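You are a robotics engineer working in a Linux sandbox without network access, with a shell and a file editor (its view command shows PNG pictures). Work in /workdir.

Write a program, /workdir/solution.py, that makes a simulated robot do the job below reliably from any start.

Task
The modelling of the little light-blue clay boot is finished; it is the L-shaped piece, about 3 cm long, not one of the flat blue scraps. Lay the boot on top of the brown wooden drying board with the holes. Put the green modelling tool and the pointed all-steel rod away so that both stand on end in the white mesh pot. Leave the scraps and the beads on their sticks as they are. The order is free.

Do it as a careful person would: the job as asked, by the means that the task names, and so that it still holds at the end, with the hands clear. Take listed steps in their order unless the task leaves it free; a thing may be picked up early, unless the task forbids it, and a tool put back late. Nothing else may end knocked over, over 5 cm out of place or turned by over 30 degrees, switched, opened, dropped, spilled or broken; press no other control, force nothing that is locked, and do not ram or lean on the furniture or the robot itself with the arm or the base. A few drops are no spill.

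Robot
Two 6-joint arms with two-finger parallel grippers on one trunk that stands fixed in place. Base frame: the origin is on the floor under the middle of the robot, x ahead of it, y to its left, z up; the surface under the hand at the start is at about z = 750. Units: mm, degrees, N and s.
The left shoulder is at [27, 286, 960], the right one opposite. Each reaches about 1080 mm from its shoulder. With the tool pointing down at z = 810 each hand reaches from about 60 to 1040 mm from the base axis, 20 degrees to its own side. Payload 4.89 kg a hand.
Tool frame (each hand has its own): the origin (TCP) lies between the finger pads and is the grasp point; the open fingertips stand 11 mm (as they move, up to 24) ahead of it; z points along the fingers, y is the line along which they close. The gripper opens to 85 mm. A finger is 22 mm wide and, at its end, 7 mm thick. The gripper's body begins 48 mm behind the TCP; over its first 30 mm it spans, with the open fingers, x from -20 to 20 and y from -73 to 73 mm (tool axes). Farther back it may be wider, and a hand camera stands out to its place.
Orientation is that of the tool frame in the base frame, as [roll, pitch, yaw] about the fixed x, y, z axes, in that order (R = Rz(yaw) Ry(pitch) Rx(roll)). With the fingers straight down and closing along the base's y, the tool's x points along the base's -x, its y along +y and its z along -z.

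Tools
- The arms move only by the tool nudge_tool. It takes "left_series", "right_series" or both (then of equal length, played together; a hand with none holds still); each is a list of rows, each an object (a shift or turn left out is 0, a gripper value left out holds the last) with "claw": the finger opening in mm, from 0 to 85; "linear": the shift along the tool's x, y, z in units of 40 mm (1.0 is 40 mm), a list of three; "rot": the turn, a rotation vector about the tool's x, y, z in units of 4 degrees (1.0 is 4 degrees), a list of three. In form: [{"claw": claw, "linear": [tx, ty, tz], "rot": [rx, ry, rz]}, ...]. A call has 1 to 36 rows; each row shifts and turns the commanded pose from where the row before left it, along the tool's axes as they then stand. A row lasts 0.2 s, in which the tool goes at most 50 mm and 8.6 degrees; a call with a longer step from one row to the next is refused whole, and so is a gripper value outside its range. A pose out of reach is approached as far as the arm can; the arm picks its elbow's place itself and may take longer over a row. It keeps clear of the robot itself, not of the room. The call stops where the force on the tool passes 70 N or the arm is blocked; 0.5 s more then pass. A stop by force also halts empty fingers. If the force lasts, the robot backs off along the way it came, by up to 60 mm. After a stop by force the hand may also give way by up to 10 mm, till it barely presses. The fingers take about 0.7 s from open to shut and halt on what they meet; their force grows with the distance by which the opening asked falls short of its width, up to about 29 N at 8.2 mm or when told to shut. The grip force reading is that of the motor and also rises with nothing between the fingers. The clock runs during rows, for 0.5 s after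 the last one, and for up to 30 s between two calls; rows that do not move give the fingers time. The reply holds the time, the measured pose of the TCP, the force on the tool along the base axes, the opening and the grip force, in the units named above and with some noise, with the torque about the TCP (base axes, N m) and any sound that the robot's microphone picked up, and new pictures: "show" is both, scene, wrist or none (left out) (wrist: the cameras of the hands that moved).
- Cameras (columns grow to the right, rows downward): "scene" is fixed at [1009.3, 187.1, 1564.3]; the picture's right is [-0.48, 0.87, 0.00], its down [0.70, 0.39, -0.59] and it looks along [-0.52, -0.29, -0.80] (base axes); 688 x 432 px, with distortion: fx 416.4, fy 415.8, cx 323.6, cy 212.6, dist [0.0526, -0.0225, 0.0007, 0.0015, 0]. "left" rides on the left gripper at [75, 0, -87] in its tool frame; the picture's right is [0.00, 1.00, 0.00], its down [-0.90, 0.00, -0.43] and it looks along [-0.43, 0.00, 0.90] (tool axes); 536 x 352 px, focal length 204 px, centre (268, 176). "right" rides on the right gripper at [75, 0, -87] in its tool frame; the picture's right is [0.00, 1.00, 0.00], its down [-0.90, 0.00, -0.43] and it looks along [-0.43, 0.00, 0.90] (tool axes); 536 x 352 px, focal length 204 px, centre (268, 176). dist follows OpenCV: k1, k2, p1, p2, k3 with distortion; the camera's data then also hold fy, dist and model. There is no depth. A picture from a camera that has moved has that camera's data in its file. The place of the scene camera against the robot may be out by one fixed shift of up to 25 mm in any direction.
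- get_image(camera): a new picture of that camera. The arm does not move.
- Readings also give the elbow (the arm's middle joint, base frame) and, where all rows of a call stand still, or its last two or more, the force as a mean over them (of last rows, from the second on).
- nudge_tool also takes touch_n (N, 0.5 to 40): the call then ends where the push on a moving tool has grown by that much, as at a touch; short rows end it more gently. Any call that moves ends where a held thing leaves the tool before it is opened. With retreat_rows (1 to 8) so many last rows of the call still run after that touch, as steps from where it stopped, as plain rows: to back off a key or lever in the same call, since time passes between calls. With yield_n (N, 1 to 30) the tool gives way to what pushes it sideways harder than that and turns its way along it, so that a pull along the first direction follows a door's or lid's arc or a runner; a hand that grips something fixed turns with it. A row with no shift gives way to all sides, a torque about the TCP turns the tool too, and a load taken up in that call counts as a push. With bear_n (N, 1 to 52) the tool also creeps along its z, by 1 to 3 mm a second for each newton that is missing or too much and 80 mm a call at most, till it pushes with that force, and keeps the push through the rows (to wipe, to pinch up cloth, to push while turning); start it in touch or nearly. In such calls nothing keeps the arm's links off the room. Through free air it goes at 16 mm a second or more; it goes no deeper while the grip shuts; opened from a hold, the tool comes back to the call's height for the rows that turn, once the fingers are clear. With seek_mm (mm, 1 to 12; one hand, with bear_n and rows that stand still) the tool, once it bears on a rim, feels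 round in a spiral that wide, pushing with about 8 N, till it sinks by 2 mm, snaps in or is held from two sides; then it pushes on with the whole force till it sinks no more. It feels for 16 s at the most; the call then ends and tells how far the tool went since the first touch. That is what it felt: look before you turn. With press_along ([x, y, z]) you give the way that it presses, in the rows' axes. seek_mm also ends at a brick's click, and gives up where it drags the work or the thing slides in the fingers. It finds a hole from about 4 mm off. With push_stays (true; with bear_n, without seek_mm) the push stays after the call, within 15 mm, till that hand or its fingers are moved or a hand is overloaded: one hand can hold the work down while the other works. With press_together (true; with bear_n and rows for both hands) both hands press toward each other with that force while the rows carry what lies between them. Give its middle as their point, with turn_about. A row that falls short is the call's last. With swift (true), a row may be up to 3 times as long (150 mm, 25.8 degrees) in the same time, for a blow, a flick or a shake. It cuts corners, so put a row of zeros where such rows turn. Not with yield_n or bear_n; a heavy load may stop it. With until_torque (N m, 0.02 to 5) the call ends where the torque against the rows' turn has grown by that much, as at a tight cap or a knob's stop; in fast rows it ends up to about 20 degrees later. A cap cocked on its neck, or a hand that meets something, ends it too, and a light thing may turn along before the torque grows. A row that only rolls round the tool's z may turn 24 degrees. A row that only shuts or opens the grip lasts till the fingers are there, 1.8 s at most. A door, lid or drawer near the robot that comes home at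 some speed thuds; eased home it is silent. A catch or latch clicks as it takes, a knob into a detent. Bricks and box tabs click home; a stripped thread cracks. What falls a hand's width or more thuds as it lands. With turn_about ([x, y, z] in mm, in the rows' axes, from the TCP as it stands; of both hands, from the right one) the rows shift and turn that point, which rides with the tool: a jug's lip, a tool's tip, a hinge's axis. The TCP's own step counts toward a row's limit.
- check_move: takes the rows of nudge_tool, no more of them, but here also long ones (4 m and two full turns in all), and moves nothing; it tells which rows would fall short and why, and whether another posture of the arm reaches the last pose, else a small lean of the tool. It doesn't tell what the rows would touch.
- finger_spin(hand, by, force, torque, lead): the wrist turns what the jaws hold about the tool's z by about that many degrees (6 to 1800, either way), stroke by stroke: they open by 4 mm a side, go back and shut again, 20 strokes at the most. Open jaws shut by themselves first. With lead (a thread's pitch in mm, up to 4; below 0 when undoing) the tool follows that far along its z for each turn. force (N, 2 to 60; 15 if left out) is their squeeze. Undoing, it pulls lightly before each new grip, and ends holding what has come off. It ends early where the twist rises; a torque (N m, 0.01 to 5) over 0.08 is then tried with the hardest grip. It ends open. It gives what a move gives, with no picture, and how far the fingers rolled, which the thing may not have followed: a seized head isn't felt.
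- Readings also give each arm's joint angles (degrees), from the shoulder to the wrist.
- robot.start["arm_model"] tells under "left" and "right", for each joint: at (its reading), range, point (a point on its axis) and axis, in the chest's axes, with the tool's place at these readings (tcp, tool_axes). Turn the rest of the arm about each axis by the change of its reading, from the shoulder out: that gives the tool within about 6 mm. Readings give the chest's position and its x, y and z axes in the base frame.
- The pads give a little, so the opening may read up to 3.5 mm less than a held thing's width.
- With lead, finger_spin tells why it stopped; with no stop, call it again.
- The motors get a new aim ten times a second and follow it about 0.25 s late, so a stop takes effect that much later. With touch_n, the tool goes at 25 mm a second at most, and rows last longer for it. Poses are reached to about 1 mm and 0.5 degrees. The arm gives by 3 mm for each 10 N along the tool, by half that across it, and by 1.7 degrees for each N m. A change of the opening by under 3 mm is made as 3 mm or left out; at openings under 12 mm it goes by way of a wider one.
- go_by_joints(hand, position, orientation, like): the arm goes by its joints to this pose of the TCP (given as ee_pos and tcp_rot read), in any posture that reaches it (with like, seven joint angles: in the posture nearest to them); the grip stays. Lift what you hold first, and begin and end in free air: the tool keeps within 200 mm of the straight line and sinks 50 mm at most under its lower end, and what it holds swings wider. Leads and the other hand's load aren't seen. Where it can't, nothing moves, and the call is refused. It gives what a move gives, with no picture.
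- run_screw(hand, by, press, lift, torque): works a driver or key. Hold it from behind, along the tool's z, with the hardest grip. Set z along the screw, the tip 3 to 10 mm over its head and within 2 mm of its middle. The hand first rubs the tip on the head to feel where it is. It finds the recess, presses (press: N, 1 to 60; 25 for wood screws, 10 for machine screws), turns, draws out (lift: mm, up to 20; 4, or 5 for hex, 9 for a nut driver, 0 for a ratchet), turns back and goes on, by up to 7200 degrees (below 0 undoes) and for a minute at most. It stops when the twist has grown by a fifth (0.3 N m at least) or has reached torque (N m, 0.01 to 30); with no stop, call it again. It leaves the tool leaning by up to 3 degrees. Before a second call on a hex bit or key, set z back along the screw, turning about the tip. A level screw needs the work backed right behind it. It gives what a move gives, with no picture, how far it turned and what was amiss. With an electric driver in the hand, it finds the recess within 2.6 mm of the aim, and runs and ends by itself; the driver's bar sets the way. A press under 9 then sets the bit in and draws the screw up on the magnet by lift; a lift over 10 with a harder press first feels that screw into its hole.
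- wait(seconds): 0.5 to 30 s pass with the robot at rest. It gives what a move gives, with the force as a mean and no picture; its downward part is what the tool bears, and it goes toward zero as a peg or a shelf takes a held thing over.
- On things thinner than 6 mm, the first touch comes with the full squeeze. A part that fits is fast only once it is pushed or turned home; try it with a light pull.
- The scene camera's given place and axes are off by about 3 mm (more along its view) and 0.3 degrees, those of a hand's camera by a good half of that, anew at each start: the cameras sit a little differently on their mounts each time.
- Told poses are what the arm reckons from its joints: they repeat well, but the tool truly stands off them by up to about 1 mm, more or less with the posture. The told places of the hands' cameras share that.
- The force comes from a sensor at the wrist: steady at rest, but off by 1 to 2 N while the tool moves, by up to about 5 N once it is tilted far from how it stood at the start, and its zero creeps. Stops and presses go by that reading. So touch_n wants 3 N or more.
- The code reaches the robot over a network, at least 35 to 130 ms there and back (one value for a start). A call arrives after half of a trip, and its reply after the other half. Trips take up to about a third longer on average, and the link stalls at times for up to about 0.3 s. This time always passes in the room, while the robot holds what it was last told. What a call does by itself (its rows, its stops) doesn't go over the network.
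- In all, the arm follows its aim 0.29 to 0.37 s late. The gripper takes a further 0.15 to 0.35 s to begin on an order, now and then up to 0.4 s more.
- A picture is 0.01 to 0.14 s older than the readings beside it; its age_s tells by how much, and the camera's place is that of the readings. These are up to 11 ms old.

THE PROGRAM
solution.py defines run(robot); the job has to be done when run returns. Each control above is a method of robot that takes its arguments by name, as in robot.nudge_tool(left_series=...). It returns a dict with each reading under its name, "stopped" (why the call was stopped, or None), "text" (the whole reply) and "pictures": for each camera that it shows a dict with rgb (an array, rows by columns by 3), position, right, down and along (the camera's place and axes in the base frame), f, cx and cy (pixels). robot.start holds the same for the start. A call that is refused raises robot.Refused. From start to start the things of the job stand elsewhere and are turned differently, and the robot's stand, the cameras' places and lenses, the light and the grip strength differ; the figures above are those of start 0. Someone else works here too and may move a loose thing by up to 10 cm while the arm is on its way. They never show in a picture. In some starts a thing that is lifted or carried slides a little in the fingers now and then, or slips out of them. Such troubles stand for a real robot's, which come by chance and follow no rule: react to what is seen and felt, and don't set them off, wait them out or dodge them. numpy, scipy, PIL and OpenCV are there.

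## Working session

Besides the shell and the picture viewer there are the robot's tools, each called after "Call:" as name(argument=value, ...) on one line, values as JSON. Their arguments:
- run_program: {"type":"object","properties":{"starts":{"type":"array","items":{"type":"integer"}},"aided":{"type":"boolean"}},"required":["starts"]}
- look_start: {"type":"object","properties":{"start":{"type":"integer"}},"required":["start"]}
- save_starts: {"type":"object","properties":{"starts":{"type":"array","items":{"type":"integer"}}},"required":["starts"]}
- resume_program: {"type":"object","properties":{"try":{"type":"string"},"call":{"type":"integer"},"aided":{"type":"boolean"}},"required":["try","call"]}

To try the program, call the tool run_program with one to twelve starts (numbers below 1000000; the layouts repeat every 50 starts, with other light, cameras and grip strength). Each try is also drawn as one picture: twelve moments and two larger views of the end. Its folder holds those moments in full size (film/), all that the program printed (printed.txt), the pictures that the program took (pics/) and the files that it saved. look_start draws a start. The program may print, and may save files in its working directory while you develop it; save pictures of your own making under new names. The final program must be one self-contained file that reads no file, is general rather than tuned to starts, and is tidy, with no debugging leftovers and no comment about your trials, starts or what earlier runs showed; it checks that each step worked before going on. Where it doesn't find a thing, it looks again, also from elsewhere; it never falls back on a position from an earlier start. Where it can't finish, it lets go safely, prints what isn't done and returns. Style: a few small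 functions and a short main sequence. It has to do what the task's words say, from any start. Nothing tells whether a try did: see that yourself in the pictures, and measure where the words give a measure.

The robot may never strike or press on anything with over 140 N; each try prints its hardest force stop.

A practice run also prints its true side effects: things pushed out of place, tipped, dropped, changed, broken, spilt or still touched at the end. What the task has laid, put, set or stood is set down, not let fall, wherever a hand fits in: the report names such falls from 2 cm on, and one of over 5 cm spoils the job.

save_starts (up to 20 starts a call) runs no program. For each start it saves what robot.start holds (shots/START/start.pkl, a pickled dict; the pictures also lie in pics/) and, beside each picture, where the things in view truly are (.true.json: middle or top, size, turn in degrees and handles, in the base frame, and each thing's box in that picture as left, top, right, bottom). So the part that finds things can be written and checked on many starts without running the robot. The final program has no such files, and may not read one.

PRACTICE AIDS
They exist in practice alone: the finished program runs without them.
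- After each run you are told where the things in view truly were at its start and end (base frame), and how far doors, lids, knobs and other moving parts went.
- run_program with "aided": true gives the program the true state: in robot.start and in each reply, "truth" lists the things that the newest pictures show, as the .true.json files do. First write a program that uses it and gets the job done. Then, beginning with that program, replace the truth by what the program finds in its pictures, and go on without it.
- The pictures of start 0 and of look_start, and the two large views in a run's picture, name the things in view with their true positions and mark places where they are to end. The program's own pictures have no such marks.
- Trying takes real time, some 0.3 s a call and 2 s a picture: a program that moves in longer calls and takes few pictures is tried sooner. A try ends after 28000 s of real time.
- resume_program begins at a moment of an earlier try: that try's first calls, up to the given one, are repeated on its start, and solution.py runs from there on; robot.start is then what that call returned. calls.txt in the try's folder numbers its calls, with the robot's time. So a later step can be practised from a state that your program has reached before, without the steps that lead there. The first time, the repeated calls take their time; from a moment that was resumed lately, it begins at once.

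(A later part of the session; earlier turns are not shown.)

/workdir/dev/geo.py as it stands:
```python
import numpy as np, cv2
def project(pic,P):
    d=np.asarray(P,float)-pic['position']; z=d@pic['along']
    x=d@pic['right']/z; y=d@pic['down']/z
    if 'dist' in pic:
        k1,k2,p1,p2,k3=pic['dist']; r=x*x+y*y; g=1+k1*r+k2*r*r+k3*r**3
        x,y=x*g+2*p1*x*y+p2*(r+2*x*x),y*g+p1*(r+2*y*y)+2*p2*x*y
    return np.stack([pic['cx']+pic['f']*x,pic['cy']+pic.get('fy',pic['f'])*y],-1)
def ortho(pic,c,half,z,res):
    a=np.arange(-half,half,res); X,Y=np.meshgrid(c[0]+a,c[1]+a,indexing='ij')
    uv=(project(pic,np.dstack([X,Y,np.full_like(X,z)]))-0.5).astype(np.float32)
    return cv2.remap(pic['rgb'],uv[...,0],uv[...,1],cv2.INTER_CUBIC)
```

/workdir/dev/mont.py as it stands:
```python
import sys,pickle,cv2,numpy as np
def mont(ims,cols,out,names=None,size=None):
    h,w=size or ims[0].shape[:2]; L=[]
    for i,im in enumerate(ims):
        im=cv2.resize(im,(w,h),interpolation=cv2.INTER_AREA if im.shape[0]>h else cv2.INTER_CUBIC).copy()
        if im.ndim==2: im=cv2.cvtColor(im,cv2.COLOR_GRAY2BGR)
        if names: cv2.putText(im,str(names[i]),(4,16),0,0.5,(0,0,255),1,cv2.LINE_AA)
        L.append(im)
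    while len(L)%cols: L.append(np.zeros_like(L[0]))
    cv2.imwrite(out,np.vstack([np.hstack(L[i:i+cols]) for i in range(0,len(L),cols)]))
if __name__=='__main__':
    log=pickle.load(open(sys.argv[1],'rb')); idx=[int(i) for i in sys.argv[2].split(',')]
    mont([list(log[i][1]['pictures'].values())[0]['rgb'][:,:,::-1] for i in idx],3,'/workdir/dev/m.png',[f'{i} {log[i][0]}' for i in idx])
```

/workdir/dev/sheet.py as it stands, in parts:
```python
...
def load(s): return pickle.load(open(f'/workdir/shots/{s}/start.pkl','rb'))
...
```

Call:
run_program(starts=[0], aided=true)

```text
start 0: the program ran to its end; ended at 49 s after 44 calls; force stops 0; side effects: none; picture: runs/006_start0/film.png
truly, at the start (base frame, mm): creased clay boot middle [703.0, -28.0, 758.0]; wooden drying board middle [818.0, 106.0, 765.0], turned -108.0 degrees; green modelling tool middle [633.0, -78.0, 756.0], turned 37.0 degrees; pot top [455.0, -243.0, 754.0], turned 25.0 degrees; steel detail rod middle [694.0, -120.0, 756.0], turned 36.0 degrees; tablet next key middle [707.0, -318.0, 852.0], slid to -0.0 (shut 0.0, open 1.0); tablet back key middle [695.0, -306.0, 827.0], slid to -0.0 (shut 0.0, open 1.0); tablet power key middle [677.0, -287.0, 787.0], slid to -0.0 (shut 0.0, open 1.0); bead bowl middle [590.0, -340.0, 767.0], turned -90.0 degrees; brush pot middle [455.0, -243.0, 799.0], turned 25.0 degrees; blue clay ball middle [615.0, 285.0, 769.0]; white tablet middle [758.0, -244.0, 818.0], turned -136.0 degrees; tablet holder middle [761.0, -247.0, 817.0], turned to 0.1 degrees (shut 0.0, open -45.0); pointed clay offcut middle [635.0, 21.0, 755.0]; black clay ball middle [688.0, 275.0, 765.0]; lamp head middle [802.0, -140.0, 1115.0], turned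 to 15.0 degrees (shut 0.0, open 30.0)
truly, at the end (base frame, mm): creased clay boot middle [699.0, -33.0, 758.0]; wooden drying board middle [818.0, 106.0, 765.0], turned -108.0 degrees; green modelling tool middle [633.0, -78.0, 756.0], turned 37.0 degrees; steel detail rod middle [694.0, -120.0, 756.0], turned 36.0 degrees; clay trimming middle [724.0, -42.0, 754.0], turned -90.0 degrees; grey craft mat middle [715.0, -49.0, 751.0], turned -90.0 degrees; clay trimming middle [686.0, 2.0, 753.0], turned -90.0 degrees; oval clay offcut middle [748.0, 14.0, 755.0]; clay trimming middle [701.0, -59.0, 753.0], turned -90.0 degrees; big clay offcut middle [702.0, -77.0, 755.0]; clay trimming middle [772.0, 28.0, 753.0], turned -90.0 degrees; pointed clay offcut middle [635.0, 21.0, 755.0]; pink bead stick middle [821.0, 92.0, 796.0], turned -108.0 degrees; clay trimming middle [599.0, 80.0, 754.0], turned -90.0 degrees; pink clay bead middle [820.0, 92.0, 837.0], turned -108.0 degrees; clay trimming middle [620.0, 120.0, 753.0], turned -90.0 degrees
truly, parts that move: tablet next key slides from 0 (shut) to 1 (open) mm: -0 at the start, -0 to -0 on the way, -0 at the end; tablet back key slides from 0 (shut) to 1 (open) mm: -0 at the start, -0 to -0 on the way, -0 at the end; tablet power key slides from 0 (shut) to 1 (open) mm: -0 at the start, -0 to -0 on the way, -0 at the end; tablet holder turns from 0 (shut) to -45 (open) degrees: 0.1 at the start, 0.1 to 0.1 on the way, 0.1 at the end; lamp head turns from 0 (shut) to 30 (open) degrees: 15 at the start, 15 to 15 on the way, 15 at the end; turntable plate turns from 0 (shut) to 360 (open) degrees: -0 at the start, -0 to -0 on the way, -0 at the end
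701.0, -31.0, 759.0], [[709.0, -42.0, 760.0], [710.0, -20.0, 755.0], [691.0, -27.0, 760.0], [704.0, -42.0, 760.0]], 766.0)]
down right t 29.1 p [714.8 -15.7 778.4] err [-0.2  0.3 -0.1] F [-0.4, -0.4, 0.0] M [0.05, -0.06, 0.0] w 24.4 g 0.0 None
grip right t 30.6 p [714.9 -15.8 778.5] err None F [0.0, -0.4, 0.1] M [0.06, -0.01, 0.01] w 5.2 g 0.1 None
w right t 32.3 p [714.9 -15.8 778.5] err None F [-0.2, -0.5, -0.2] M [0.07, -0.03, 0.01] w 5.2 g 0.0 None
    [([701.0, -31.0, 759.0], [[710.0, -42.0, 760.0], [709.0, -19.0, 755.0], [691.0, -27.0, 760.0], [705.0, -42.0, 760.0]], 766.0)]
up right t 33.8 p [714.9 -15.6 789.7] err [-0.1  0.4 -0.3] F [-0.5, -0.7, -0.8] M [0.09, -0.07, -0.02] w 5.2 g 0.0 None
    [([699.0, -32.0, 759.0], [[707.0, -43.0, 760.0], [707.0, -21.0, 758.0], [689.0, -29.0, 760.0], [702.0, -44.0, 761.0]], 769.0)]
down right t 35.4 p [715.2 -16.5 778.4] err [ 0.2 -0.5 -0.3] F [0.6, -0.5, 0.5] M [0.05, 0.09, 0.0] w 5.2 g 0.2 None
grip right t 36.8 p [715.2 -16.4 778.4] err None F [0.4, -0.5, 0.6] M [0.04, 0.06, 0.01] w 23.9 g 0.1 None
up right t 38.2 p [714.9 -16.  790.4] err [-0.1  0.   0.4] F [0.2, -0.8, -0.9] M [0.09, 0.03, 0.0] w 23.9 g 0.1 None
    [([698.0, -33.0, 759.0], [[707.0, -44.0, 760.0], [706.0, -22.0, 755.0], [688.0, -29.0, 760.0], [702.0, -44.0, 760.0]], 766.0)]
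down right t 39.5 p [715.  -15.8 778. ] err [ 0.   0.2 -0.5] F [-0.1, 0.0, 0.6] M [-0.01, -0.04, -0.01] w 23.9 g 0.0 None
grip right t 41.0 p [715.  -15.8 777.9] err None F [-0.2, -0.4, 0.6] M [0.05, -0.05, -0.01] w 2.0 g 0.1 None
w right t 42.7 p [715.  -15.8 777.9] err None F [-0.2, 0.0, 0.5] M [-0.01, -0.04, -0.01] w 2.0 g 0.2 None
    [([699.0, -32.0, 759.0], [[708.0, -42.0, 760.0], [706.0, -20.0, 755.0], [688.0, -30.0, 760.0], [703.0, -43.0, 760.0]], 767.0)]
up right t 44.5 p [715.1 -15.6 790.2] err [0.1 0.4 0.2] F [-0.2, -0.4, -0.7] M [0.05, -0.03, 0.0] w 2.0 g 0.0 None
    [([700.0, -31.0, 759.0], [[710.0, -41.0, 760.0], [707.0, -19.0, 755.0], [689.0, -29.0, 760.0], [705.0, -42.0, 760.0]], 766.0)]
down right t 46.1 p [715.2 -15.5 779.4] err [0.2 0.5 0.7] F [0.2, -0.2, 0.4] M [0.04, 0.03, 0.01] w 2.4 g 0.0 None
grip right t 47.5 p [715.2 -15.5 779.4] err None F [-0.3, -0.4, -0.1] M [0.05, -0.02, 0.01] w 24.4 g 0.0 None
up right t 48.9 p [714.9 -16.6 789.6] err [-0.1 -0.6 -0.4] F [0.0, 0.1, -0.4] M [-0.02, -0.01, 0.01] w 24.4 g 0.0 None
    [([699.0, -33.0, 758.0], [[709.0, -42.0, 759.0], [706.0, -19.0, 755.0], [688.0, -31.0, 760.0], [705.0, -43.0, 760.0]], 764.0)]
```

```bash
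cd /workdir; d=$(ls -d runs/* | tail -1); grep '^w \|^    \|^up' $d/printed.txt | cut -c1-170; python3 - $d <<'E'
import sys; sys.path.insert(0,'dev')
from mont import *
log=pickle.load(open(sys.argv[1]+'/log.pkl','rb'))
mont([list(r['pictures'].values())[0]['rgb'][140:230,208:328,::-1] for t,r in log[1:]],3,'dev/m.png',[t for t,r in log[1:]],size=(270,360))
E
```

```text
    [([703.0, -28.0, 758.0], [[707.0, -42.0, 760.0], [709.0, -17.0, 761.0], [695.0, -21.0, 760.0], [703.0, -41.0, 759.0]], 764.0)]
w right t 10.8 p [714.5 -16.3 778.1] err None F [0.3, -0.2, 0.3] M [0.02, 0.04, 0.0] w 8.8 g 0.1 None
    [([703.0, -28.0, 758.0], [[707.0, -42.0, 760.0], [709.0, -17.0, 761.0], [695.0, -21.0, 760.0], [703.0, -41.0, 759.0]], 764.0)]
up right t 12.4 p [715.3 -15.5 790.2] err [0.3 0.5 0.2] F [-0.4, -0.6, -1.1] M [0.08, -0.06, -0.01] w 8.8 g 0.4 None
    [([703.0, -28.0, 770.0], [[707.0, -41.0, 771.0], [709.0, -17.0, 773.0], [696.0, -21.0, 772.0], [704.0, -40.0, 771.0]], 776.0)]
up right t 16.8 p [715.2 -15.3 789.8] err [ 0.2  0.7 -0.2] F [0.4, -0.6, -0.5] M [0.09, 0.05, -0.02] w 23.9 g 0.1 None
    [([703.0, -29.0, 758.0], [[707.0, -43.0, 760.0], [709.0, -18.0, 761.0], [696.0, -22.0, 760.0], [703.0, -42.0, 759.0]], 764.0)]
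w right t 21.6 p [714.4 -16.1 778.7] err None F [0.0, -0.5, 0.0] M [0.07, 0.0, 0.01] w 7.6 g 0.0 None
    [([703.0, -29.0, 759.0], [[710.0, -41.0, 760.0], [713.0, -19.0, 755.0], [694.0, -24.0, 760.0], [705.0, -41.0, 760.0]], 766.0)]
up right t 23.1 p [715.1 -15.5 790. ] err [0.1 0.5 0. ] F [-0.3, -0.1, -0.7] M [0.01, -0.05, 0.0] w 7.6 g 0.1 None
    [([701.0, -31.0, 759.0], [[708.0, -43.0, 760.0], [711.0, -21.0, 757.0], [692.0, -26.0, 760.0], [703.0, -43.0, 759.0]], 768.0)]
up right t 27.7 p [715.1 -16.4 790.6] err [ 0.1 -0.4  0.6] F [-0.3, -0.1, -0.5] M [0.0, -0.05, -0.03] w 24.4 g 0.1 None
    [([701.0, -31.0, 759.0], [[709.0, -42.0, 760.0], [710.0, -20.0, 755.0], [691.0, -27.0, 760.0], [704.0, -42.0, 760.0]], 766.0)]
w right t 32.3 p [714.9 -15.8 778.5] err None F [-0.2, -0.5, -0.2] M [0.07, -0.03, 0.01] w 5.2 g 0.0 None
    [([701.0, -31.0, 759.0], [[710.0, -42.0, 760.0], [709.0, -19.0, 755.0], [691.0, -27.0, 760.0], [705.0, -42.0, 760.0]], 766.0)]
up right t 33.8 p [714.9 -15.6 789.7] err [-0.1  0.4 -0.3] F [-0.5, -0.7, -0.8] M [0.09, -0.07, -0.02] w 5.2 g 0.0 None
    [([699.0, -32.0, 759.0], [[707.0, -43.0, 760.0], [707.0, -21.0, 758.0], [689.0, -29.0, 760.0], [702.0, -44.0, 761.0]], 769.0)]
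up right t 38.2 p [714.9 -16.  790.4] err [-0.1  0.   0.4] F [0.2, -0.8, -0.9] M [0.09, 0.03, 0.0] w 23.9 g 0.1 None
    [([698.0, -33.0, 759.0], [[707.0, -44.0, 760.0], [706.0, -22.0, 755.0], [688.0, -29.0, 760.0], [702.0, -44.0, 760.0]], 766.0)]
w right t 42.7 p [715.  -15.8 777.9] err None F [-0.2, 0.0, 0.5] M [-0.01, -0.04, -0.01] w 2.0 g 0.2 None
    [([699.0, -32.0, 759.0], [[708.0, -42.0, 760.0], [706.0, -20.0, 755.0], [688.0, -30.0, 760.0], [703.0, -43.0, 760.0]], 767.0)]
up right t 44.5 p [715.1 -15.6 790.2] err [0.1 0.4 0.2] F [-0.2, -0.4, -0.7] M [0.05, -0.03, 0.0] w 2.0 g 0.0 None
    [([700.0, -31.0, 759.0], [[710.0, -41.0, 760.0], [707.0, -19.0, 755.0], [689.0, -29.0, 760.0], [705.0, -42.0, 760.0]], 766.0)]
up right t 48.9 p [714.9 -16.6 789.6] err [-0.1 -0.6 -0.4] F [0.0, 0.1, -0.4] M [-0.02, -0.01, 0.01] w 24.4 g 0.0 None
    [([699.0, -33.0, 758.0], [[709.0, -42.0, 759.0], [706.0, -19.0, 755.0], [688.0, -31.0, 760.0], [705.0, -43.0, 760.0]], 764.0)]
```

View /workdir/dev/m.png

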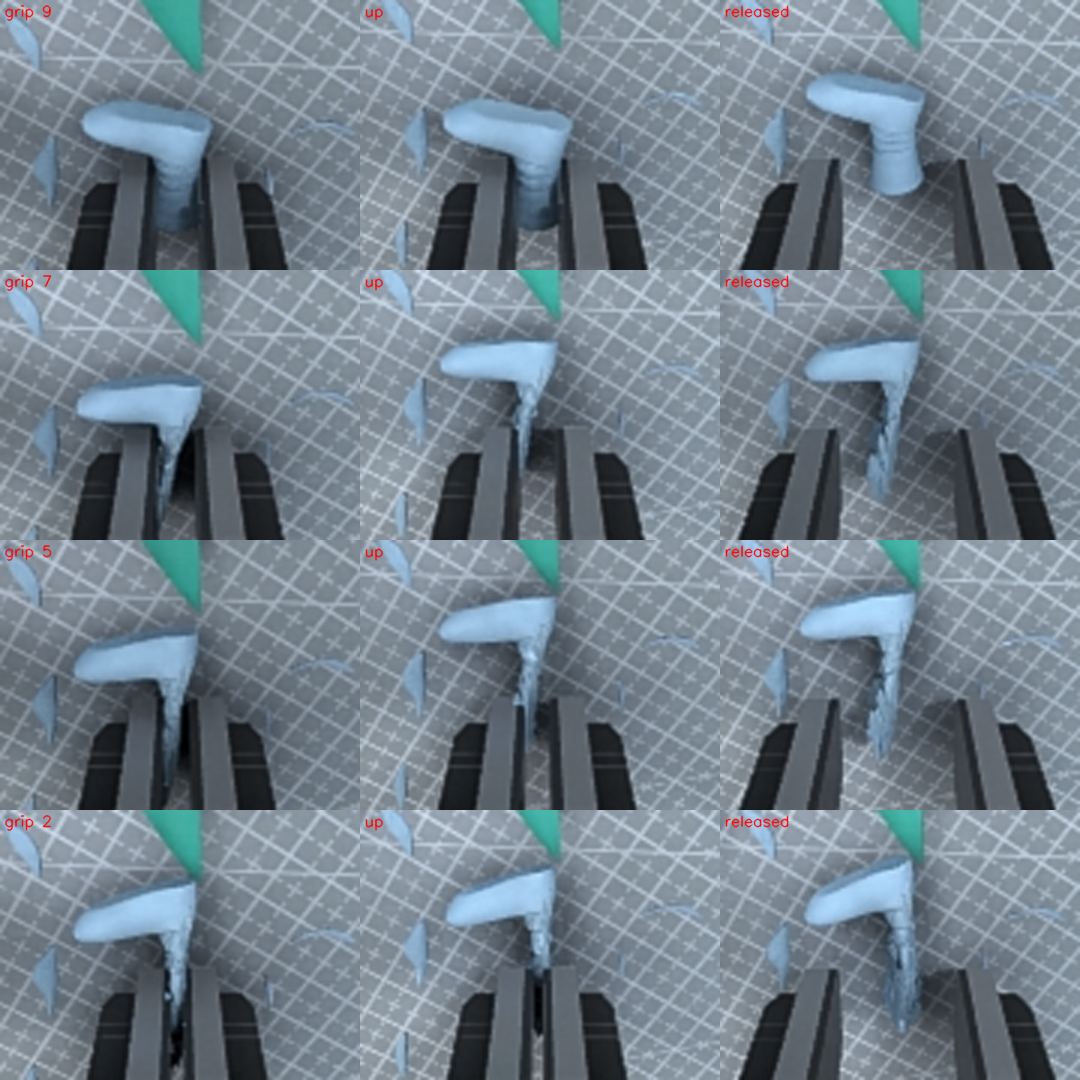

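```bash
cd /workdir
python3 - <<'E'
import sys; sys.path.insert(0,'dev')
from geo import *; from mont import *
log=pickle.load(open('runs/004_start0/log.pkl','rb'))
P=[list(r['pictures'].values())[0] for t,r in log[:3]]
P.append(list(pickle.load(open('runs/006_start0/log.pkl','rb'))[0][1]['pictures'].values())[0])
ims=[]
u=np.array([np.cos(np.radians(32)),np.sin(np.radians(32)),0]); v=np.array([u[1],-u[0],0]); o=np.array([701,-22.5,758.])
a=np.arange(-15,30,0.1); U,V=np.meshgrid(a,a,indexing='ij')
for p in P:
    uv=(project(p,o+U[...,None]*u+V[...,None]*v)-0.5).astype(np.float32)
    im=cv2.remap(p['rgb'],uv[...,0],uv[...,1],cv2.INTER_CUBIC)[:,:,::-1].copy()
    for i in range(0,450,50):
        for j in range(0,450,50): cv2.circle(im,(i,j),3 if i==j==150 else 1,(0,0,255),-1)
    ims.append(im); print(p['position'])
mont(ims,4,'dev/m.png',size=(400,400))
E
```

```text
[649.3 -28.5 899.2]
[635.5 -76.9 877.2]
[635.2  20.2 877.6]
[652.  -57.  887.6]
```

View /workdir/dev/m.png

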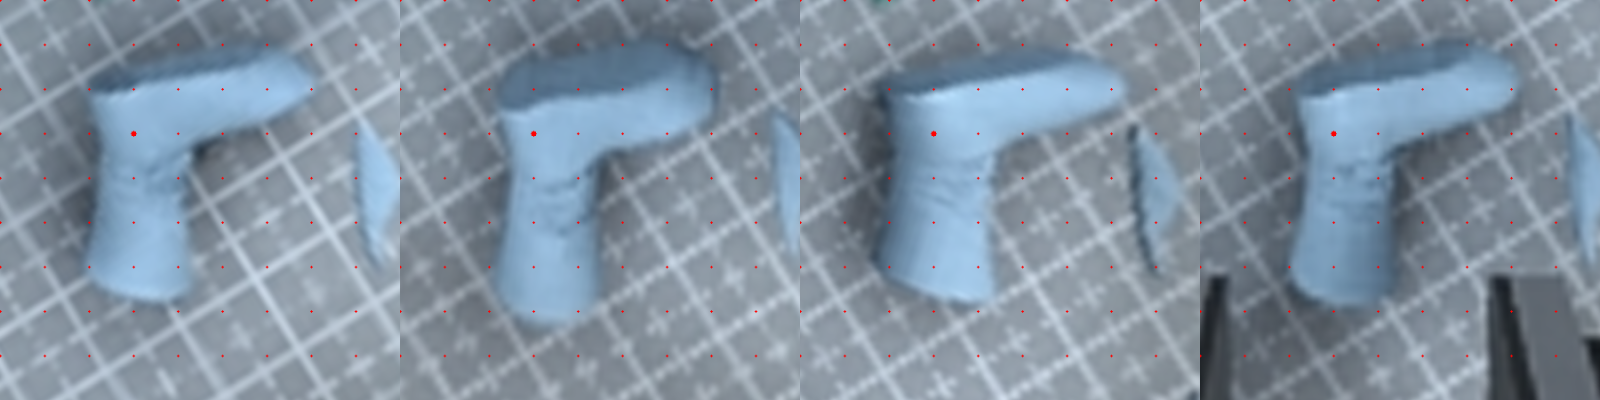

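```bash
cd /workdir; cat > dev/v1.py <<'E'
import numpy as np, pickle, cv2
from scipy.spatial.transform import Rotation as Rot
UP=np.array([0,0,1.])
def heading(az): return np.array([np.cos(np.radians(az)),np.sin(np.radians(az)),0])
def pose(az,tilt=0):
    t=np.radians(tilt); c=heading(az)
    z=np.sin(t)*c-np.cos(t)*UP; x=np.cos(t)*c+np.sin(t)*UP
    return np.c_[x,np.cross(z,x),z]
def at(p,z): return np.array([p[0],p[1],z],float)
LOG=[]; T={}; F=open('trace.txt','w')
KEY=('creased clay boot','wooden drying board','green modelling tool','steel detail rod','pot')
def note(rep):
    for t in rep.get('truth',[]):
        if t['name'] in KEY:
            o=T.get(t['name']); c=lambda t:np.array(t.get('centre',t.get('top')))
            if o is None or np.abs(c(o)-c(t)).max()>2: print('     truth',t['name'],c(t),t.get('yaw'),t.get('tilt'),file=F)
        T[t['name']]=t
class Hand:
    def __init__(s,robot,side):
        s.r=robot; s.side=side; s.sign=1 if side=='left' else -1; s.take(robot.start)
    def take(s,rep):
        s.rep=rep; s.p=np.array(rep[s.side+'_ee_pos']); s.R=Rot.from_euler('xyz',rep[s.side+'_tcp_rot'],degrees=True).as_matrix()
        s.w=rep[s.side+'_grip_width']; note(rep)
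    def go(s,p,R=None,claw=None,step=35,turn=6,tag='',**kw):
        p=np.array(p,float); R=s.R if R is None else R
        rv=Rot.from_matrix(s.R.T@R).as_rotvec()
        n=int(np.ceil(max(np.linalg.norm(p-s.p)/step,np.degrees(np.linalg.norm(rv))/turn,1)))
        rows=[]
        for i in range(n):
            Ri=s.R@Rot.from_rotvec(rv*i/n).as_matrix()
            rows.append(dict(linear=(Ri.T@(p-s.p)/n/40).tolist(),rot=(np.degrees(rv)/n/4).tolist()))
        if claw is not None: rows[0]['claw']=claw
        rep=s.r.nudge_tool(**{s.side+'_series':rows},**kw); s.take(rep); s.say(tag,p)
        return rep
    def say(s,tag,p=None):
        r=s.rep;h=s.side
        extra=[l for l in r['text'].split('\n') if not l.startswith(('left','right','chest','t:','stopped'))]
        print(tag,h,'t',r['t'],'p',s.p,'err',None if p is None else (s.p-p).round(1),'F',r[h+'_ft_force'],'w',s.w,'g',r[h+'_gripper_force'],(r['stopped'] or '')[:110],extra or '',file=F,flush=True)
    def grip(s,w,tag='grip',n=1):
        s.take(s.r.nudge_tool(**{s.side+'_series':[dict(claw=w)]*n})); s.say(tag)
    def look(s,tag,cam=None):
        rep=s.r.get_image(camera=cam or s.side); note(rep)
        LOG.append((tag,rep))
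        return rep['pictures'][cam or s.side]
def project(pic,P):
    d=np.asarray(P,float)-pic['position']; z=d@pic['along']
    return np.stack([pic['cx']+pic['f']*(d@pic['right'])/z,pic['cy']+pic['f']*(d@pic['down'])/z],-1)
BOOT=np.array([(-5.5,-5),(3,-4.5),(17,-5.7),(18,5.2),(3,5.2),(1,7.5),(-1.5,14.5),(-5.5,19.5),(-8.5,15),(-7,3)])*[1,-1]
def boot_pose(pic,c,res=0.4):
    a=np.arange(-50,50,res); X,Y=np.meshgrid(c[0]+a,c[1]+a)
    uv=(project(pic,np.dstack([X,Y,np.full_like(X,758)]))-0.5).astype(np.float32)
    im=cv2.remap(pic['rgb'],uv[...,0],uv[...,1],cv2.INTER_LINEAR).astype(np.float32)+8
    b=np.log(im[...,2]/im[...,0]); m=np.clip((b-np.median(b)-0.13)/0.06,-1,1)
    best=(-9,)
    for yaw in range(0,360,2):
        h=heading(yaw)[:2]; P=BOOT@np.array([h,[-h[1],h[0]]])/res+65
        k=np.zeros((131,131),np.uint8); cv2.fillPoly(k,[np.round(P*16).astype(np.int32)],1,shift=4)
        ring=cv2.dilate(k,np.ones((13,13)))-k
        sc=cv2.filter2D(m,-1,(k/k.sum()-ring/ring.sum()).astype(np.float32)/2)
        i,j=np.unravel_index(sc.argmax(),sc.shape)
        if sc[i,j]>best[0]: best=(sc[i,j],np.array([X[i,j],Y[i,j],758]),yaw)
    print('   boot fit',best,T['creased clay boot'],file=F)
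    return best[1:]
def work(robot):
    L,R=Hand(robot,'left'),Hand(robot,'right')
    b0=np.array(T['creased clay boot']['centre']); mat=b0+[12,-21,0]; line=mat[0]-25
    def home(h,**k): h.go([400,-330 if h is R else 200,1050],pose(180,12),tag='home',claw=85,**k)
    for h in (R,L): h.go([400,h.p[1],h.p[2]],tag='back')
    for h in (R,L): home(h); h.look('survey')
    pot=lambda:np.array(T['pot']['top'])
    H=L if pot()[1]>-30 else R; O=R if H is L else L
    O.go([400,O.sign*480,1050],tag='park')
    for name,off,lat in (('steel detail rod',42,13),('green modelling tool',38,-10)):
      for attempt in range(3):
        H.go([mat[0]-70,mat[1]-30,950],pose(180,-5),claw=85,tag='overview'); H.look('overview '+name)
        for _ in range(3):
            t=T[name]; az=180+(t['yaw']+90)%180-90; c=heading(az); g=np.array(t['centre'])+off*c
            H.go(at(g+15*c,835),pose(az),claw=60,tag='near'); H.look('near '+name)
            if np.abs(np.array(T[name]['centre'])-t['centre']).max()<3: break
        H.go(at(g,800),claw=26,tag='low')
        H.go(at(g,783),step=10,tag='lower')
        H.go(at(g,770),touch_n=3,step=2,tag='touch')
        H.go(H.p+[0,0,1.0],step=2,tag='back'); H.grip(0)
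        H.go(at(g,805),step=10,tag='lift'); H.look('lifted '+name)
        if H.w<2: H.go(at(g,900)); continue
        H.go(at(g,950),tag='lift')
        for _ in range(2):
            p=pot(); az=180+H.sign*max(20,np.degrees(np.arccos(min(1,(line-p[0]-20)/235)))); c=heading(az)
            H.go(at(p-95*c,960),pose(az),tag='potlook'); H.look('potlook '+name)
            if np.abs(pot()-p).max()<3: break
        if H.w<2: continue
        M=pose(az,74); tip=np.array([-(74+off),0,21.]); goal=p-14*c+lat*M[:,1]
        H.go(at(goal,895)-M@tip,M,tag='overpot'); H.look('overpot '+name)
        if H.w<2: H.go(at(p-95*c,960),pose(az)); continue
        H.go(at(goal,780)-M@tip,M,step=15,tag='in',touch_n=5)
        H.go(at(goal,735)-M@tip,M,step=3,tag='down',touch_n=3); H.look('in '+name)
        H.grip(45)
        H.go(H.p-40*M[:,2]+[0,0,70],tag='away')
        H.go(at(p-95*c,970),pose(az),claw=85,tag='up'); H.look('after '+name)
        if T[name]['centre'][2]>790: break
    if H is R: R.go([400,-480,1050],pose(180),tag='park')
    L.go([mat[0]-50,mat[1]+130,950],pose(180,-5),claw=85,tag='overview'); L.look('overview boot')
    for attempt,w in enumerate((10.2,9.6,9.0)):
        for _ in range(3):
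            b=np.array(T['creased clay boot']['centre'])
            if L.p[2]>900: L.go([min(b[0],line),b[1],815],pose(210),claw=60,tag='near')
            L.go(at(b-10*heading(210),810),pose(210),claw=60,tag='near'); pic=L.look('near boot')
            if np.abs(np.array(T['creased clay boot']['centre'])-b).max()<3: break
        o,yaw=boot_pose(pic,b); g=o+16*heading(yaw)
        L.go(at(g,795),pose(yaw+180),claw=22,tag='over'); pic=L.look('over boot')
        o,yaw=boot_pose(pic,b); g=o+16*heading(yaw)
        L.go(at(g,779),pose(yaw+180),step=6,tag='down'); L.look('at boot')
        L.grip(w); L.go(at(g,815),step=8,tag='up'); L.look('lifted boot')
        if T['creased clay boot']['centre'][2]>780: break
        L.grip(60)
    t=T['wooden drying board']; u=heading(t['yaw']); v=heading(t['yaw']+90); g=np.array(t['centre'])+49*u-23*v
    L.go(at([L.p[0],g[1]],815),step=20,tag='carry'); L.look('carry boot')
    t=T['wooden drying board']; u=heading(t['yaw']); v=heading(t['yaw']+90); g=np.array(t['centre'])+49*u-23*v
    L.go(at(g,815),pose(t['yaw']-40),step=20,tag='carry'); L.look('overboard')
    L.go(at(g,804.3),step=3,tag='down',touch_n=3)
    L.grip(24); L.go(at(g,835),step=10); L.go(at(g+40*L.R[:,0],835),claw=70); L.look('laid')
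    L.go([line-20,g[1]+20,835]); L.go([line-20,g[1]+20,950],pose(180,-5),claw=85); L.look('end')
def run(robot):
    try: work(robot)
    finally: pickle.dump(LOG,open('log.pkl','wb')); F.close()
E
cp dev/v1.py solution.py
```

```text
(no output)
```

Call:
run_program(starts=[1,2,8,12,15,24], aided=true)

```text
start 1: the program ran to its end; ended at 137 s after 99 calls; force stops 0; side effects: none; picture: runs/007_start1/film.png
truly, at the start (base frame, mm): creased clay boot middle [653.0, -78.0, 758.0]; wooden drying board middle [768.0, 56.0, 765.0], turned -108.0 degrees; green modelling tool middle [583.0, -128.0, 756.0], turned 37.0 degrees; steel detail rod middle [644.0, -170.0, 756.0], turned 36.0 degrees; large display base middle [600.0, -510.0, 802.0], turned -90.0 degrees; pink clay bead middle [770.0, 42.0, 837.0], turned -108.0 degrees; turntable plate middle [600.0, -510.0, 791.0], turned to -0.0 degrees (shut 0.0, open 360.0); beige clay bead middle [786.0, 88.0, 837.0], turned -108.0 degrees; tablet next key middle [657.0, -368.0, 852.0], slid to -0.0 (shut 0.0, open 1.0); pink bead stick middle [771.0, 42.0, 796.0], turned -108.0 degrees; modelling turntable middle [600.0, -510.0, 766.0], turned -90.0 degrees; beige bead stick middle [787.0, 89.0, 796.0], turned -108.0 degrees; tablet back key middle [645.0, -356.0, 827.0], slid to -0.0 (shut 0.0, open 1.0); pointed clay offcut middle [585.0, -29.0, 755.0]; oval clay offcut middle [698.0, -36.0, 755.0]; lid middle [850.0, -570.0, 960.0], turned -90.0 degrees
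truly, at the end (base frame, mm): creased clay boot middle [650.0, -77.0, 758.0]; wooden drying board middle [768.0, 56.0, 765.0], turned -108.0 degrees; green modelling tool middle [355.0, -558.0, 815.0], turned -22.0 degrees; pot top [370.0, -550.0, 754.0], turned 73.0 degrees; steel detail rod middle [363.0, -544.0, 814.0], turned -8.0 degrees; pink clay bead middle [770.0, 42.0, 837.0], turned -108.0 degrees; beige clay bead middle [786.0, 88.0, 837.0], turned -108.0 degrees; pointed clay offcut middle [585.0, -29.0, 755.0]; clay trimming middle [549.0, 30.0, 754.0], turned -90.0 degrees; pink bead stick middle [771.0, 42.0, 796.0], turned -108.0 degrees; oval clay offcut middle [698.0, -36.0, 755.0]; beige bead stick middle [787.0, 89.0, 796.0], turned -108.0 degrees; grey craft mat middle [665.0, -99.0, 751.0], turned -90.0 degrees; big clay offcut middle [652.0, -127.0, 755.0]; black clay ball middle [638.0, 225.0, 765.0]; brush pot middle [370.0, -550.0, 799.0], turned 73.0 degrees
truly, parts that move: turntable plate turns from 0 (shut) to 360 (open) degrees: -0 at the start, -0 to -0 on the way, -0 at the end; tablet next key slides from 0 (shut) to 1 (open) mm: -0 at the start, -0 to -0 on the way, -0 at the end; tablet back key slides from 0 (shut) to 1 (open) mm: -0 at the start, -0 to -0 on the way, -0 at the end; tablet power key slides from 0 (shut) to 1 (open) mm: -0 at the start, -0 to -0 on the way, -0 at the end; lamp head turns from 0 (shut) to 30 (open) degrees: 15 at the start, 15 to 15 on the way, 15 at the end; tablet holder turns from 0 (shut) to -45 (open) degrees: 0.1 at the start, 0.1 to 0.1 on the way, 0.1 at the end; tablet case stand turns from 0 (shut) to -40 (open) degrees: 0 at the start, 0 to 0 on the way, 0 at the end

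start 2: the program ran to its end; ended at 128 s after 98 calls; force stops 0; side effects: none; picture: runs/007_start2/film.png
truly, at the start (base frame, mm): creased clay boot middle [603.0, -28.0, 758.0]; wooden drying board middle [718.0, 106.0, 765.0], turned -108.0 degrees; green modelling tool middle [533.0, -78.0, 756.0], turned 37.0 degrees; pot top [288.0, -81.0, 754.0], turned -22.0 degrees; steel detail rod middle [594.0, -120.0, 756.0], turned 36.0 degrees; tablet next key middle [607.0, -318.0, 852.0], slid to -0.0 (shut 0.0, open 1.0); lamp head middle [702.0, -140.0, 1115.0], turned to 15.0 degrees (shut 0.0, open 30.0); tablet back key middle [595.0, -306.0, 827.0], slid to -0.0 (shut 0.0, open 1.0); blue clay ball middle [515.0, 285.0, 769.0]; white tablet middle [658.0, -244.0, 818.0], turned -136.0 degrees; tablet holder middle [661.0, -247.0, 817.0], turned to 0.1 degrees (shut 0.0, open -45.0); black clay ball middle [588.0, 275.0, 765.0]; lid middle [800.0, -520.0, 960.0], turned -90.0 degrees; tablet case stand middle [674.0, -261.0, 794.0], turned to 0.0 degrees (shut 0.0, open -40.0); white work tile middle [545.0, 310.0, 753.0], turned -88.0 degrees; pink clay ball middle [580.0, 345.0, 768.0]
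truly, at the end (base frame, mm): creased clay boot middle [669.0, 53.0, 783.0]; wooden drying board middle [718.0, 106.0, 765.0], turned -108.0 degrees; green modelling tool middle [273.0, -89.0, 814.0], turned -11.0 degrees; pot top [287.0, -80.0, 754.0], turned -22.0 degrees; steel detail rod middle [280.0, -77.0, 814.0], turned 0.0 degrees; pink clay bead middle [720.0, 92.0, 837.0], turned -108.0 degrees; beige clay bead middle [736.0, 138.0, 837.0], turned -108.0 degrees; pointed clay offcut middle [535.0, 21.0, 755.0]; clay trimming middle [499.0, 80.0, 754.0], turned -90.0 degrees; pink bead stick middle [721.0, 92.0, 796.0], turned -108.0 degrees; oval clay offcut middle [648.0, 14.0, 755.0]; beige bead stick middle [737.0, 139.0, 796.0], turned -108.0 degrees; grey craft mat middle [615.0, -49.0, 751.0], turned -90.0 degrees; big clay offcut middle [602.0, -77.0, 755.0]; black clay ball middle [588.0, 275.0, 765.0]; blue clay ball middle [515.0, 285.0, 769.0]
truly, parts that move: tablet next key slides from 0 (shut) to 1 (open) mm: -0 at the start, -0 to -0 on the way, -0 at the end; lamp head turns from 0 (shut) to 30 (open) degrees: 15 at the start, 15 to 15 on the way, 15 at the end; tablet back key slides from 0 (shut) to 1 (open) mm: -0 at the start, -0 to -0 on the way, -0 at the end; tablet holder turns from 0 (shut) to -45 (open) degrees: 0.1 at the start, 0.1 to 0.1 on the way, 0.1 at the end; tablet case stand turns from 0 (shut) to -40 (open) degrees: 0 at the start, 0 to 0 on the way, 0 at the end; turntable plate turns from 0 (shut) to 360 (open) degrees: -0 at the start, -0 to -0 on the way, -0 at the end; tablet power key slides from 0 (shut) to 1 (open) mm: -0 at the start, -0 to -0 on the way, -0 at the end; kitchen scale tare button slides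 from 0 (shut) to 2 (open) mm: -0 at the start, -0 to -0 on the way, -0 at the end

start 8: the program ran to its end; ended at 135 s after 99 calls; force stops 0; side effects: none; picture: runs/007_start8/film.png
truly, at the start (base frame, mm): creased clay boot middle [653.0, -78.0, 758.0]; wooden drying board middle [768.0, 56.0, 765.0], turned -108.0 degrees; green modelling tool middle [583.0, -128.0, 756.0], turned 37.0 degrees; pot top [473.0, -247.0, 754.0], turned -90.0 degrees; steel detail rod middle [644.0, -170.0, 756.0], turned 36.0 degrees; tablet next key middle [657.0, -368.0, 852.0], slid to -0.0 (shut 0.0, open 1.0); lamp head middle [752.0, -190.0, 1115.0], turned to 15.0 degrees (shut 0.0, open 30.0); tablet back key middle [645.0, -356.0, 827.0], slid to -0.0 (shut 0.0, open 1.0); white tablet middle [708.0, -294.0, 818.0], turned -136.0 degrees; tablet holder middle [711.0, -297.0, 817.0], turned to 0.1 degrees (shut 0.0, open -45.0); lid middle [850.0, -570.0, 960.0], turned -90.0 degrees; tablet case stand middle [724.0, -311.0, 794.0], turned to 0.0 degrees (shut 0.0, open -40.0); tablet power key middle [627.0, -337.0, 787.0], slid to -0.0 (shut 0.0, open 1.0); large display base middle [600.0, -510.0, 802.0], turned -90.0 degrees; rinse glass middle [765.0, -475.0, 792.0], turned -90.0 degrees; bead jar lid middle [880.0, -465.0, 834.0], turned -90.0 degrees
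truly, at the end (base frame, mm): creased clay boot middle [649.0, -76.0, 758.0]; wooden drying board middle [768.0, 56.0, 765.0], turned -108.0 degrees; green modelling tool middle [454.0, -250.0, 816.0], turned -39.0 degrees; pot top [473.0, -247.0, 754.0], turned -90.0 degrees; steel detail rod middle [466.0, -243.0, 814.0], turned -31.0 degrees; pink clay bead middle [770.0, 42.0, 837.0], turned -108.0 degrees; beige clay bead middle [786.0, 88.0, 837.0], turned -108.0 degrees; pointed clay offcut middle [585.0, -29.0, 755.0]; clay trimming middle [549.0, 30.0, 754.0], turned -90.0 degrees; pink bead stick middle [771.0, 42.0, 796.0], turned -108.0 degrees; oval clay offcut middle [698.0, -36.0, 755.0]; beige bead stick middle [787.0, 89.0, 796.0], turned -108.0 degrees; grey craft mat middle [665.0, -99.0, 751.0], turned -90.0 degrees; big clay offcut middle [652.0, -127.0, 755.0]; black clay ball middle [638.0, 225.0, 765.0]; blue clay ball middle [565.0, 235.0, 769.0]
truly, parts that move: tablet next key slides from 0 (shut) to 1 (open) mm: -0 at the start, -0 to -0 on the way, -0 at the end; lamp head turns from 0 (shut) to 30 (open) degrees: 15 at the start, 15 to 15 on the way, 15 at the end; tablet back key slides from 0 (shut) to 1 (open) mm: -0 at the start, -0 to -0 on the way, -0 at the end; tablet holder turns from 0 (shut) to -45 (open) degrees: 0.1 at the start, 0.1 to 0.1 on the way, 0.1 at the end; tablet case stand turns from 0 (shut) to -40 (open) degrees: 0 at the start, 0 to 0 on the way, 0 at the end; tablet power key slides from 0 (shut) to 1 (open) mm: -0 at the start, -0 to -0 on the way, -0 at the end; turntable plate turns from 0 (shut) to 360 (open) degrees: -0 at the start, -0 to -0 on the way, -0 at the end

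start 12: the program crashed; ended at 34 s after 25 calls; force stops 0; side effects: none; picture: runs/007_start12/film.png
truly, at the start (base frame, mm): creased clay boot middle [703.0, -28.0, 758.0]; wooden drying board middle [818.0, 106.0, 765.0], turned -108.0 degrees; green modelling tool middle [633.0, -78.0, 756.0], turned 37.0 degrees; pot top [495.0, 143.0, 754.0], turned -93.0 degrees; steel detail rod middle [694.0, -120.0, 756.0], turned 36.0 degrees; tablet next key middle [707.0, -318.0, 852.0], slid to -0.0 (shut 0.0, open 1.0); lamp head middle [802.0, -140.0, 1115.0], turned to 15.0 degrees (shut 0.0, open 30.0); tablet back key middle [695.0, -306.0, 827.0], slid to -0.0 (shut 0.0, open 1.0); white tablet middle [758.0, -244.0, 818.0], turned -136.0 degrees; tablet holder middle [761.0, -247.0, 817.0], turned to 0.1 degrees (shut 0.0, open -45.0); tablet power key middle [677.0, -287.0, 787.0], slid to -0.0 (shut 0.0, open 1.0); tablet case stand middle [774.0, -261.0, 794.0], turned to 0.0 degrees (shut 0.0, open -40.0); bead bowl middle [590.0, -340.0, 767.0], turned -90.0 degrees; pink clay ball middle [680.0, 345.0, 768.0]; pink tablet case middle [728.0, -212.0, 756.0], turned -136.0 degrees; large display base middle [650.0, -460.0, 802.0], turned -90.0 degrees
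truly, at the end (base frame, mm): creased clay boot middle [703.0, -28.0, 758.0]; wooden drying board middle [818.0, 106.0, 765.0], turned -108.0 degrees; green modelling tool middle [633.0, -78.0, 756.0], turned 37.0 degrees; steel detail rod middle [487.0, 140.0, 814.0], turned 19.0 degrees; brush pot middle [494.0, 142.0, 799.0], turned -93.0 degrees; blue clay ball middle [615.0, 285.0, 769.0]; pointed clay offcut middle [635.0, 21.0, 755.0]; white work tile middle [645.0, 310.0, 753.0], turned -88.0 degrees; black clay ball middle [688.0, 275.0, 765.0]; pink clay ball middle [680.0, 345.0, 768.0]; large display base middle [650.0, -460.0, 802.0], turned -90.0 degrees; turntable plate middle [650.0, -460.0, 791.0], turned to -0.0 degrees (shut 0.0, open 360.0); pink clay bead middle [820.0, 92.0, 837.0], turned -108.0 degrees; oval clay offcut middle [748.0, 14.0, 755.0]; clear clay roller middle [645.0, 413.0, 762.0], turned -89.0 degrees; bead bowl middle [590.0, -340.0, 767.0], turned -90.0 degrees
truly, parts that move: tablet next key slides from 0 (shut) to 1 (open) mm: -0 at the start, -0 to -0 on the way, -0 at the end; lamp head turns from 0 (shut) to 30 (open) degrees: 15 at the start, 15 to 15 on the way, 15 at the end; tablet back key slides from 0 (shut) to 1 (open) mm: -0 at the start, -0 to -0 on the way, -0 at the end; tablet holder turns from 0 (shut) to -45 (open) degrees: 0.1 at the start, 0.1 to 0.1 on the way, 0.1 at the end; tablet power key slides from 0 (shut) to 1 (open) mm: -0 at the start, -0 to -0 on the way, -0 at the end; tablet case stand turns from 0 (shut) to -40 (open) degrees: 0 at the start, 0 to 0 on the way, 0 at the end; turntable plate turns from 0 (shut) to 360 (open) degrees: -0 at the start, -0 to -0 on the way, -0 at the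 end
Traceback (most recent call last):
  File "solution.py", line 124, in run
    try: work(robot)
         ~~~~^^^^^^^
  File "solution.py", line 96, in work
    H.go(at(goal,735)-M@tip,M,step=3,tag='down',touch_n=3); H.look('in '+name)
    ~~~~^^^^^^^^^^^^^^^^^^^^^^^^^^^^^^^^^^^^^^^^^^^^^^^^^^
  File "solution.py", line 33, in go
    rep=s.r.nudge_tool(**{s.side+'_series':rows},**kw); s.take(rep); s.say(tag,p)
Refused: the rows must be a list of 1 to 36 entries

start 15: the program crashed; ended at 47 s after 37 calls; force stops 0; side effects: none; picture: runs/007_start15/film.png
truly, at the start (base frame, mm): creased clay boot middle [603.0, 122.0, 758.0]; wooden drying board middle [718.0, 256.0, 765.0], turned -108.0 degrees; green modelling tool middle [533.0, 72.0, 756.0], turned 37.0 degrees; steel detail rod middle [594.0, 30.0, 756.0], turned 36.0 degrees; tablet next key middle [607.0, -168.0, 852.0], slid to -0.0 (shut 0.0, open 1.0); tablet back key middle [595.0, -156.0, 827.0], slid to -0.0 (shut 0.0, open 1.0); white tablet middle [658.0, -94.0, 818.0], turned -136.0 degrees; tablet holder middle [661.0, -97.0, 817.0], turned to 0.1 degrees (shut 0.0, open -45.0); pink clay bead middle [720.0, 242.0, 837.0], turned -108.0 degrees; beige clay bead middle [736.0, 288.0, 837.0], turned -108.0 degrees; tablet case stand middle [674.0, -111.0, 794.0], turned to 0.0 degrees (shut 0.0, open -40.0); lamp head middle [702.0, 10.0, 1115.0], turned to 15.0 degrees (shut 0.0, open 30.0); tablet power key middle [577.0, -137.0, 787.0], slid to -0.0 (shut 0.0, open 1.0); pink bead stick middle [721.0, 242.0, 796.0], turned -108.0 degrees; beige bead stick middle [737.0, 289.0, 796.0], turned -108.0 degrees; rinse glass middle [715.0, -275.0, 792.0],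 turned -90.0 degrees
truly, at the end (base frame, mm): creased clay boot middle [603.0, 122.0, 758.0]; wooden drying board middle [718.0, 256.0, 765.0], turned -108.0 degrees; green modelling tool middle [533.0, 72.0, 756.0], turned 37.0 degrees; pot top [283.0, -271.0, 754.0], turned 39.0 degrees; steel detail rod middle [275.0, -276.0, 815.0], turned -10.0 degrees; brush pot middle [283.0, -271.0, 799.0], turned 39.0 degrees; blue clay ball middle [515.0, 435.0, 769.0]; bead bowl middle [490.0, -190.0, 767.0], turned -90.0 degrees; large display base middle [550.0, -310.0, 802.0], turned -90.0 degrees; white work tile middle [545.0, 460.0, 753.0], turned -88.0 degrees; clear clay roller middle [545.0, 563.0, 762.0], turned -89.0 degrees; turntable plate middle [550.0, -310.0, 791.0], turned to -0.0 degrees (shut 0.0, open 360.0); pink clay ball middle [580.0, 495.0, 768.0]; black clay ball middle [588.0, 425.0, 765.0]; modelling turntable middle [550.0, -310.0, 766.0], turned -90.0 degrees; clear rolling paddle middle [515.0, 645.0, 767.0], turned -94.0 degrees
truly, parts that move: tablet next key slides from 0 (shut) to 1 (open) mm: -0 at the start, -0 to -0 on the way, -0 at the end; tablet back key slides from 0 (shut) to 1 (open) mm: -0 at the start, -0 to -0 on the way, -0 at the end; tablet holder turns from 0 (shut) to -45 (open) degrees: 0.1 at the start, 0.1 to 0.1 on the way, 0.1 at the end; tablet case stand turns from 0 (shut) to -40 (open) degrees: 0 at the start, 0 to 0 on the way, 0 at the end; lamp head turns from 0 (shut) to 30 (open) degrees: 15 at the start, 15 to 15 on the way, 15 at the end; tablet power key slides from 0 (shut) to 1 (open) mm: -0 at the start, -0 to -0 on the way, -0 at the end; turntable plate turns from 0 (shut) to 360 (open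) degrees: -0 at the start, -0 to -0 on the way, -0 at the end
Traceback (most recent call last):
  File "solution.py", line 124, in run
    try: work(robot)
         ~~~~^^^^^^^
  File "solution.py", line 96, in work
    H.go(at(goal,735)-M@tip,M,step=3,tag='down',touch_n=3); H.look('in '+name)
    ~~~~^^^^^^^^^^^^^^^^^^^^^^^^^^^^^^^^^^^^^^^^^^^^^^^^^^
  File "solution.py", line 33, in go
    rep=s.r.nudge_tool(**{s.side+'_series':rows},**kw); s.take(rep); s.say(tag,p)
Refused: the rows must be a list of 1 to 36 entries

start 24: the program ran to its end; ended at 120 s after 88 calls; force stops 0; side effects: none; picture: runs/007_start24/film.png
truly, at the start (base frame, mm): creased clay boot middle [653.0, -28.0, 758.0]; wooden drying board middle [768.0, 106.0, 765.0], turned -108.0 degrees; green modelling tool middle [583.0, -78.0, 756.0], turned 37.0 degrees; pot top [318.0, -569.0, 754.0], turned 145.0 degrees; steel detail rod middle [644.0, -120.0, 756.0], turned 36.0 degrees; tablet next key middle [657.0, -318.0, 852.0], slid to -0.0 (shut 0.0, open 1.0); tablet back key middle [645.0, -306.0, 827.0], slid to -0.0 (shut 0.0, open 1.0); bead bowl middle [540.0, -340.0, 767.0], turned -90.0 degrees; tablet power key middle [627.0, -287.0, 787.0], slid to -0.0 (shut 0.0, open 1.0); blue clay ball middle [565.0, 285.0, 769.0]; large display base middle [600.0, -460.0, 802.0], turned -90.0 degrees; pointed clay offcut middle [585.0, 21.0, 755.0]; pink clay bead middle [770.0, 92.0, 837.0], turned -108.0 degrees; black clay ball middle [638.0, 275.0, 765.0]; turntable plate middle [600.0, -460.0, 791.0], turned to -0.0 degrees (shut 0.0, open 360.0); white tablet middle [708.0, -244.0, 818.0], turned -136.0 degrees
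truly, at the end (base frame, mm): creased clay boot middle [719.0, 54.0, 783.0]; wooden drying board middle [768.0, 106.0, 765.0], turned -108.0 degrees; green modelling tool middle [305.0, -579.0, 814.0], turned -7.0 degrees; pot top [317.0, -568.0, 754.0], turned 146.0 degrees; steel detail rod middle [309.0, -568.0, 814.0], turned 3.0 degrees; pink clay bead middle [770.0, 92.0, 837.0], turned -108.0 degrees; beige clay bead middle [786.0, 138.0, 837.0], turned -108.0 degrees; pointed clay offcut middle [585.0, 21.0, 755.0]; clay trimming middle [549.0, 80.0, 754.0], turned -90.0 degrees; pink bead stick middle [771.0, 92.0, 796.0], turned -108.0 degrees; oval clay offcut middle [698.0, 14.0, 755.0]; beige bead stick middle [787.0, 139.0, 796.0], turned -108.0 degrees; grey craft mat middle [665.0, -49.0, 751.0], turned -90.0 degrees; big clay offcut middle [652.0, -77.0, 755.0]; black clay ball middle [638.0, 275.0, 765.0]; blue clay ball middle [565.0, 285.0, 769.0]
truly, parts that move: tablet next key slides from 0 (shut) to 1 (open) mm: -0 at the start, -0 to -0 on the way, -0 at the end; tablet back key slides from 0 (shut) to 1 (open) mm: -0 at the start, -0 to -0 on the way, -0 at the end; tablet power key slides from 0 (shut) to 1 (open) mm: -0 at the start, -0 to -0 on the way, -0 at the end; turntable plate turns from 0 (shut) to 360 (open) degrees: -0 at the start, -0 to -0 on the way, -0 at the end; lamp head turns from 0 (shut) to 30 (open) degrees: 15 at the start, 15 to 15 on the way, 15 at the end; tablet holder turns from 0 (shut) to -45 (open) degrees: 0.1 at the start, 0.1 to 0.1 on the way, 0.1 at the end; tablet case stand turns from 0 (shut) to -40 (open) degrees: 0 at the start, 0 to 0 on the way, 0 at the end
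```

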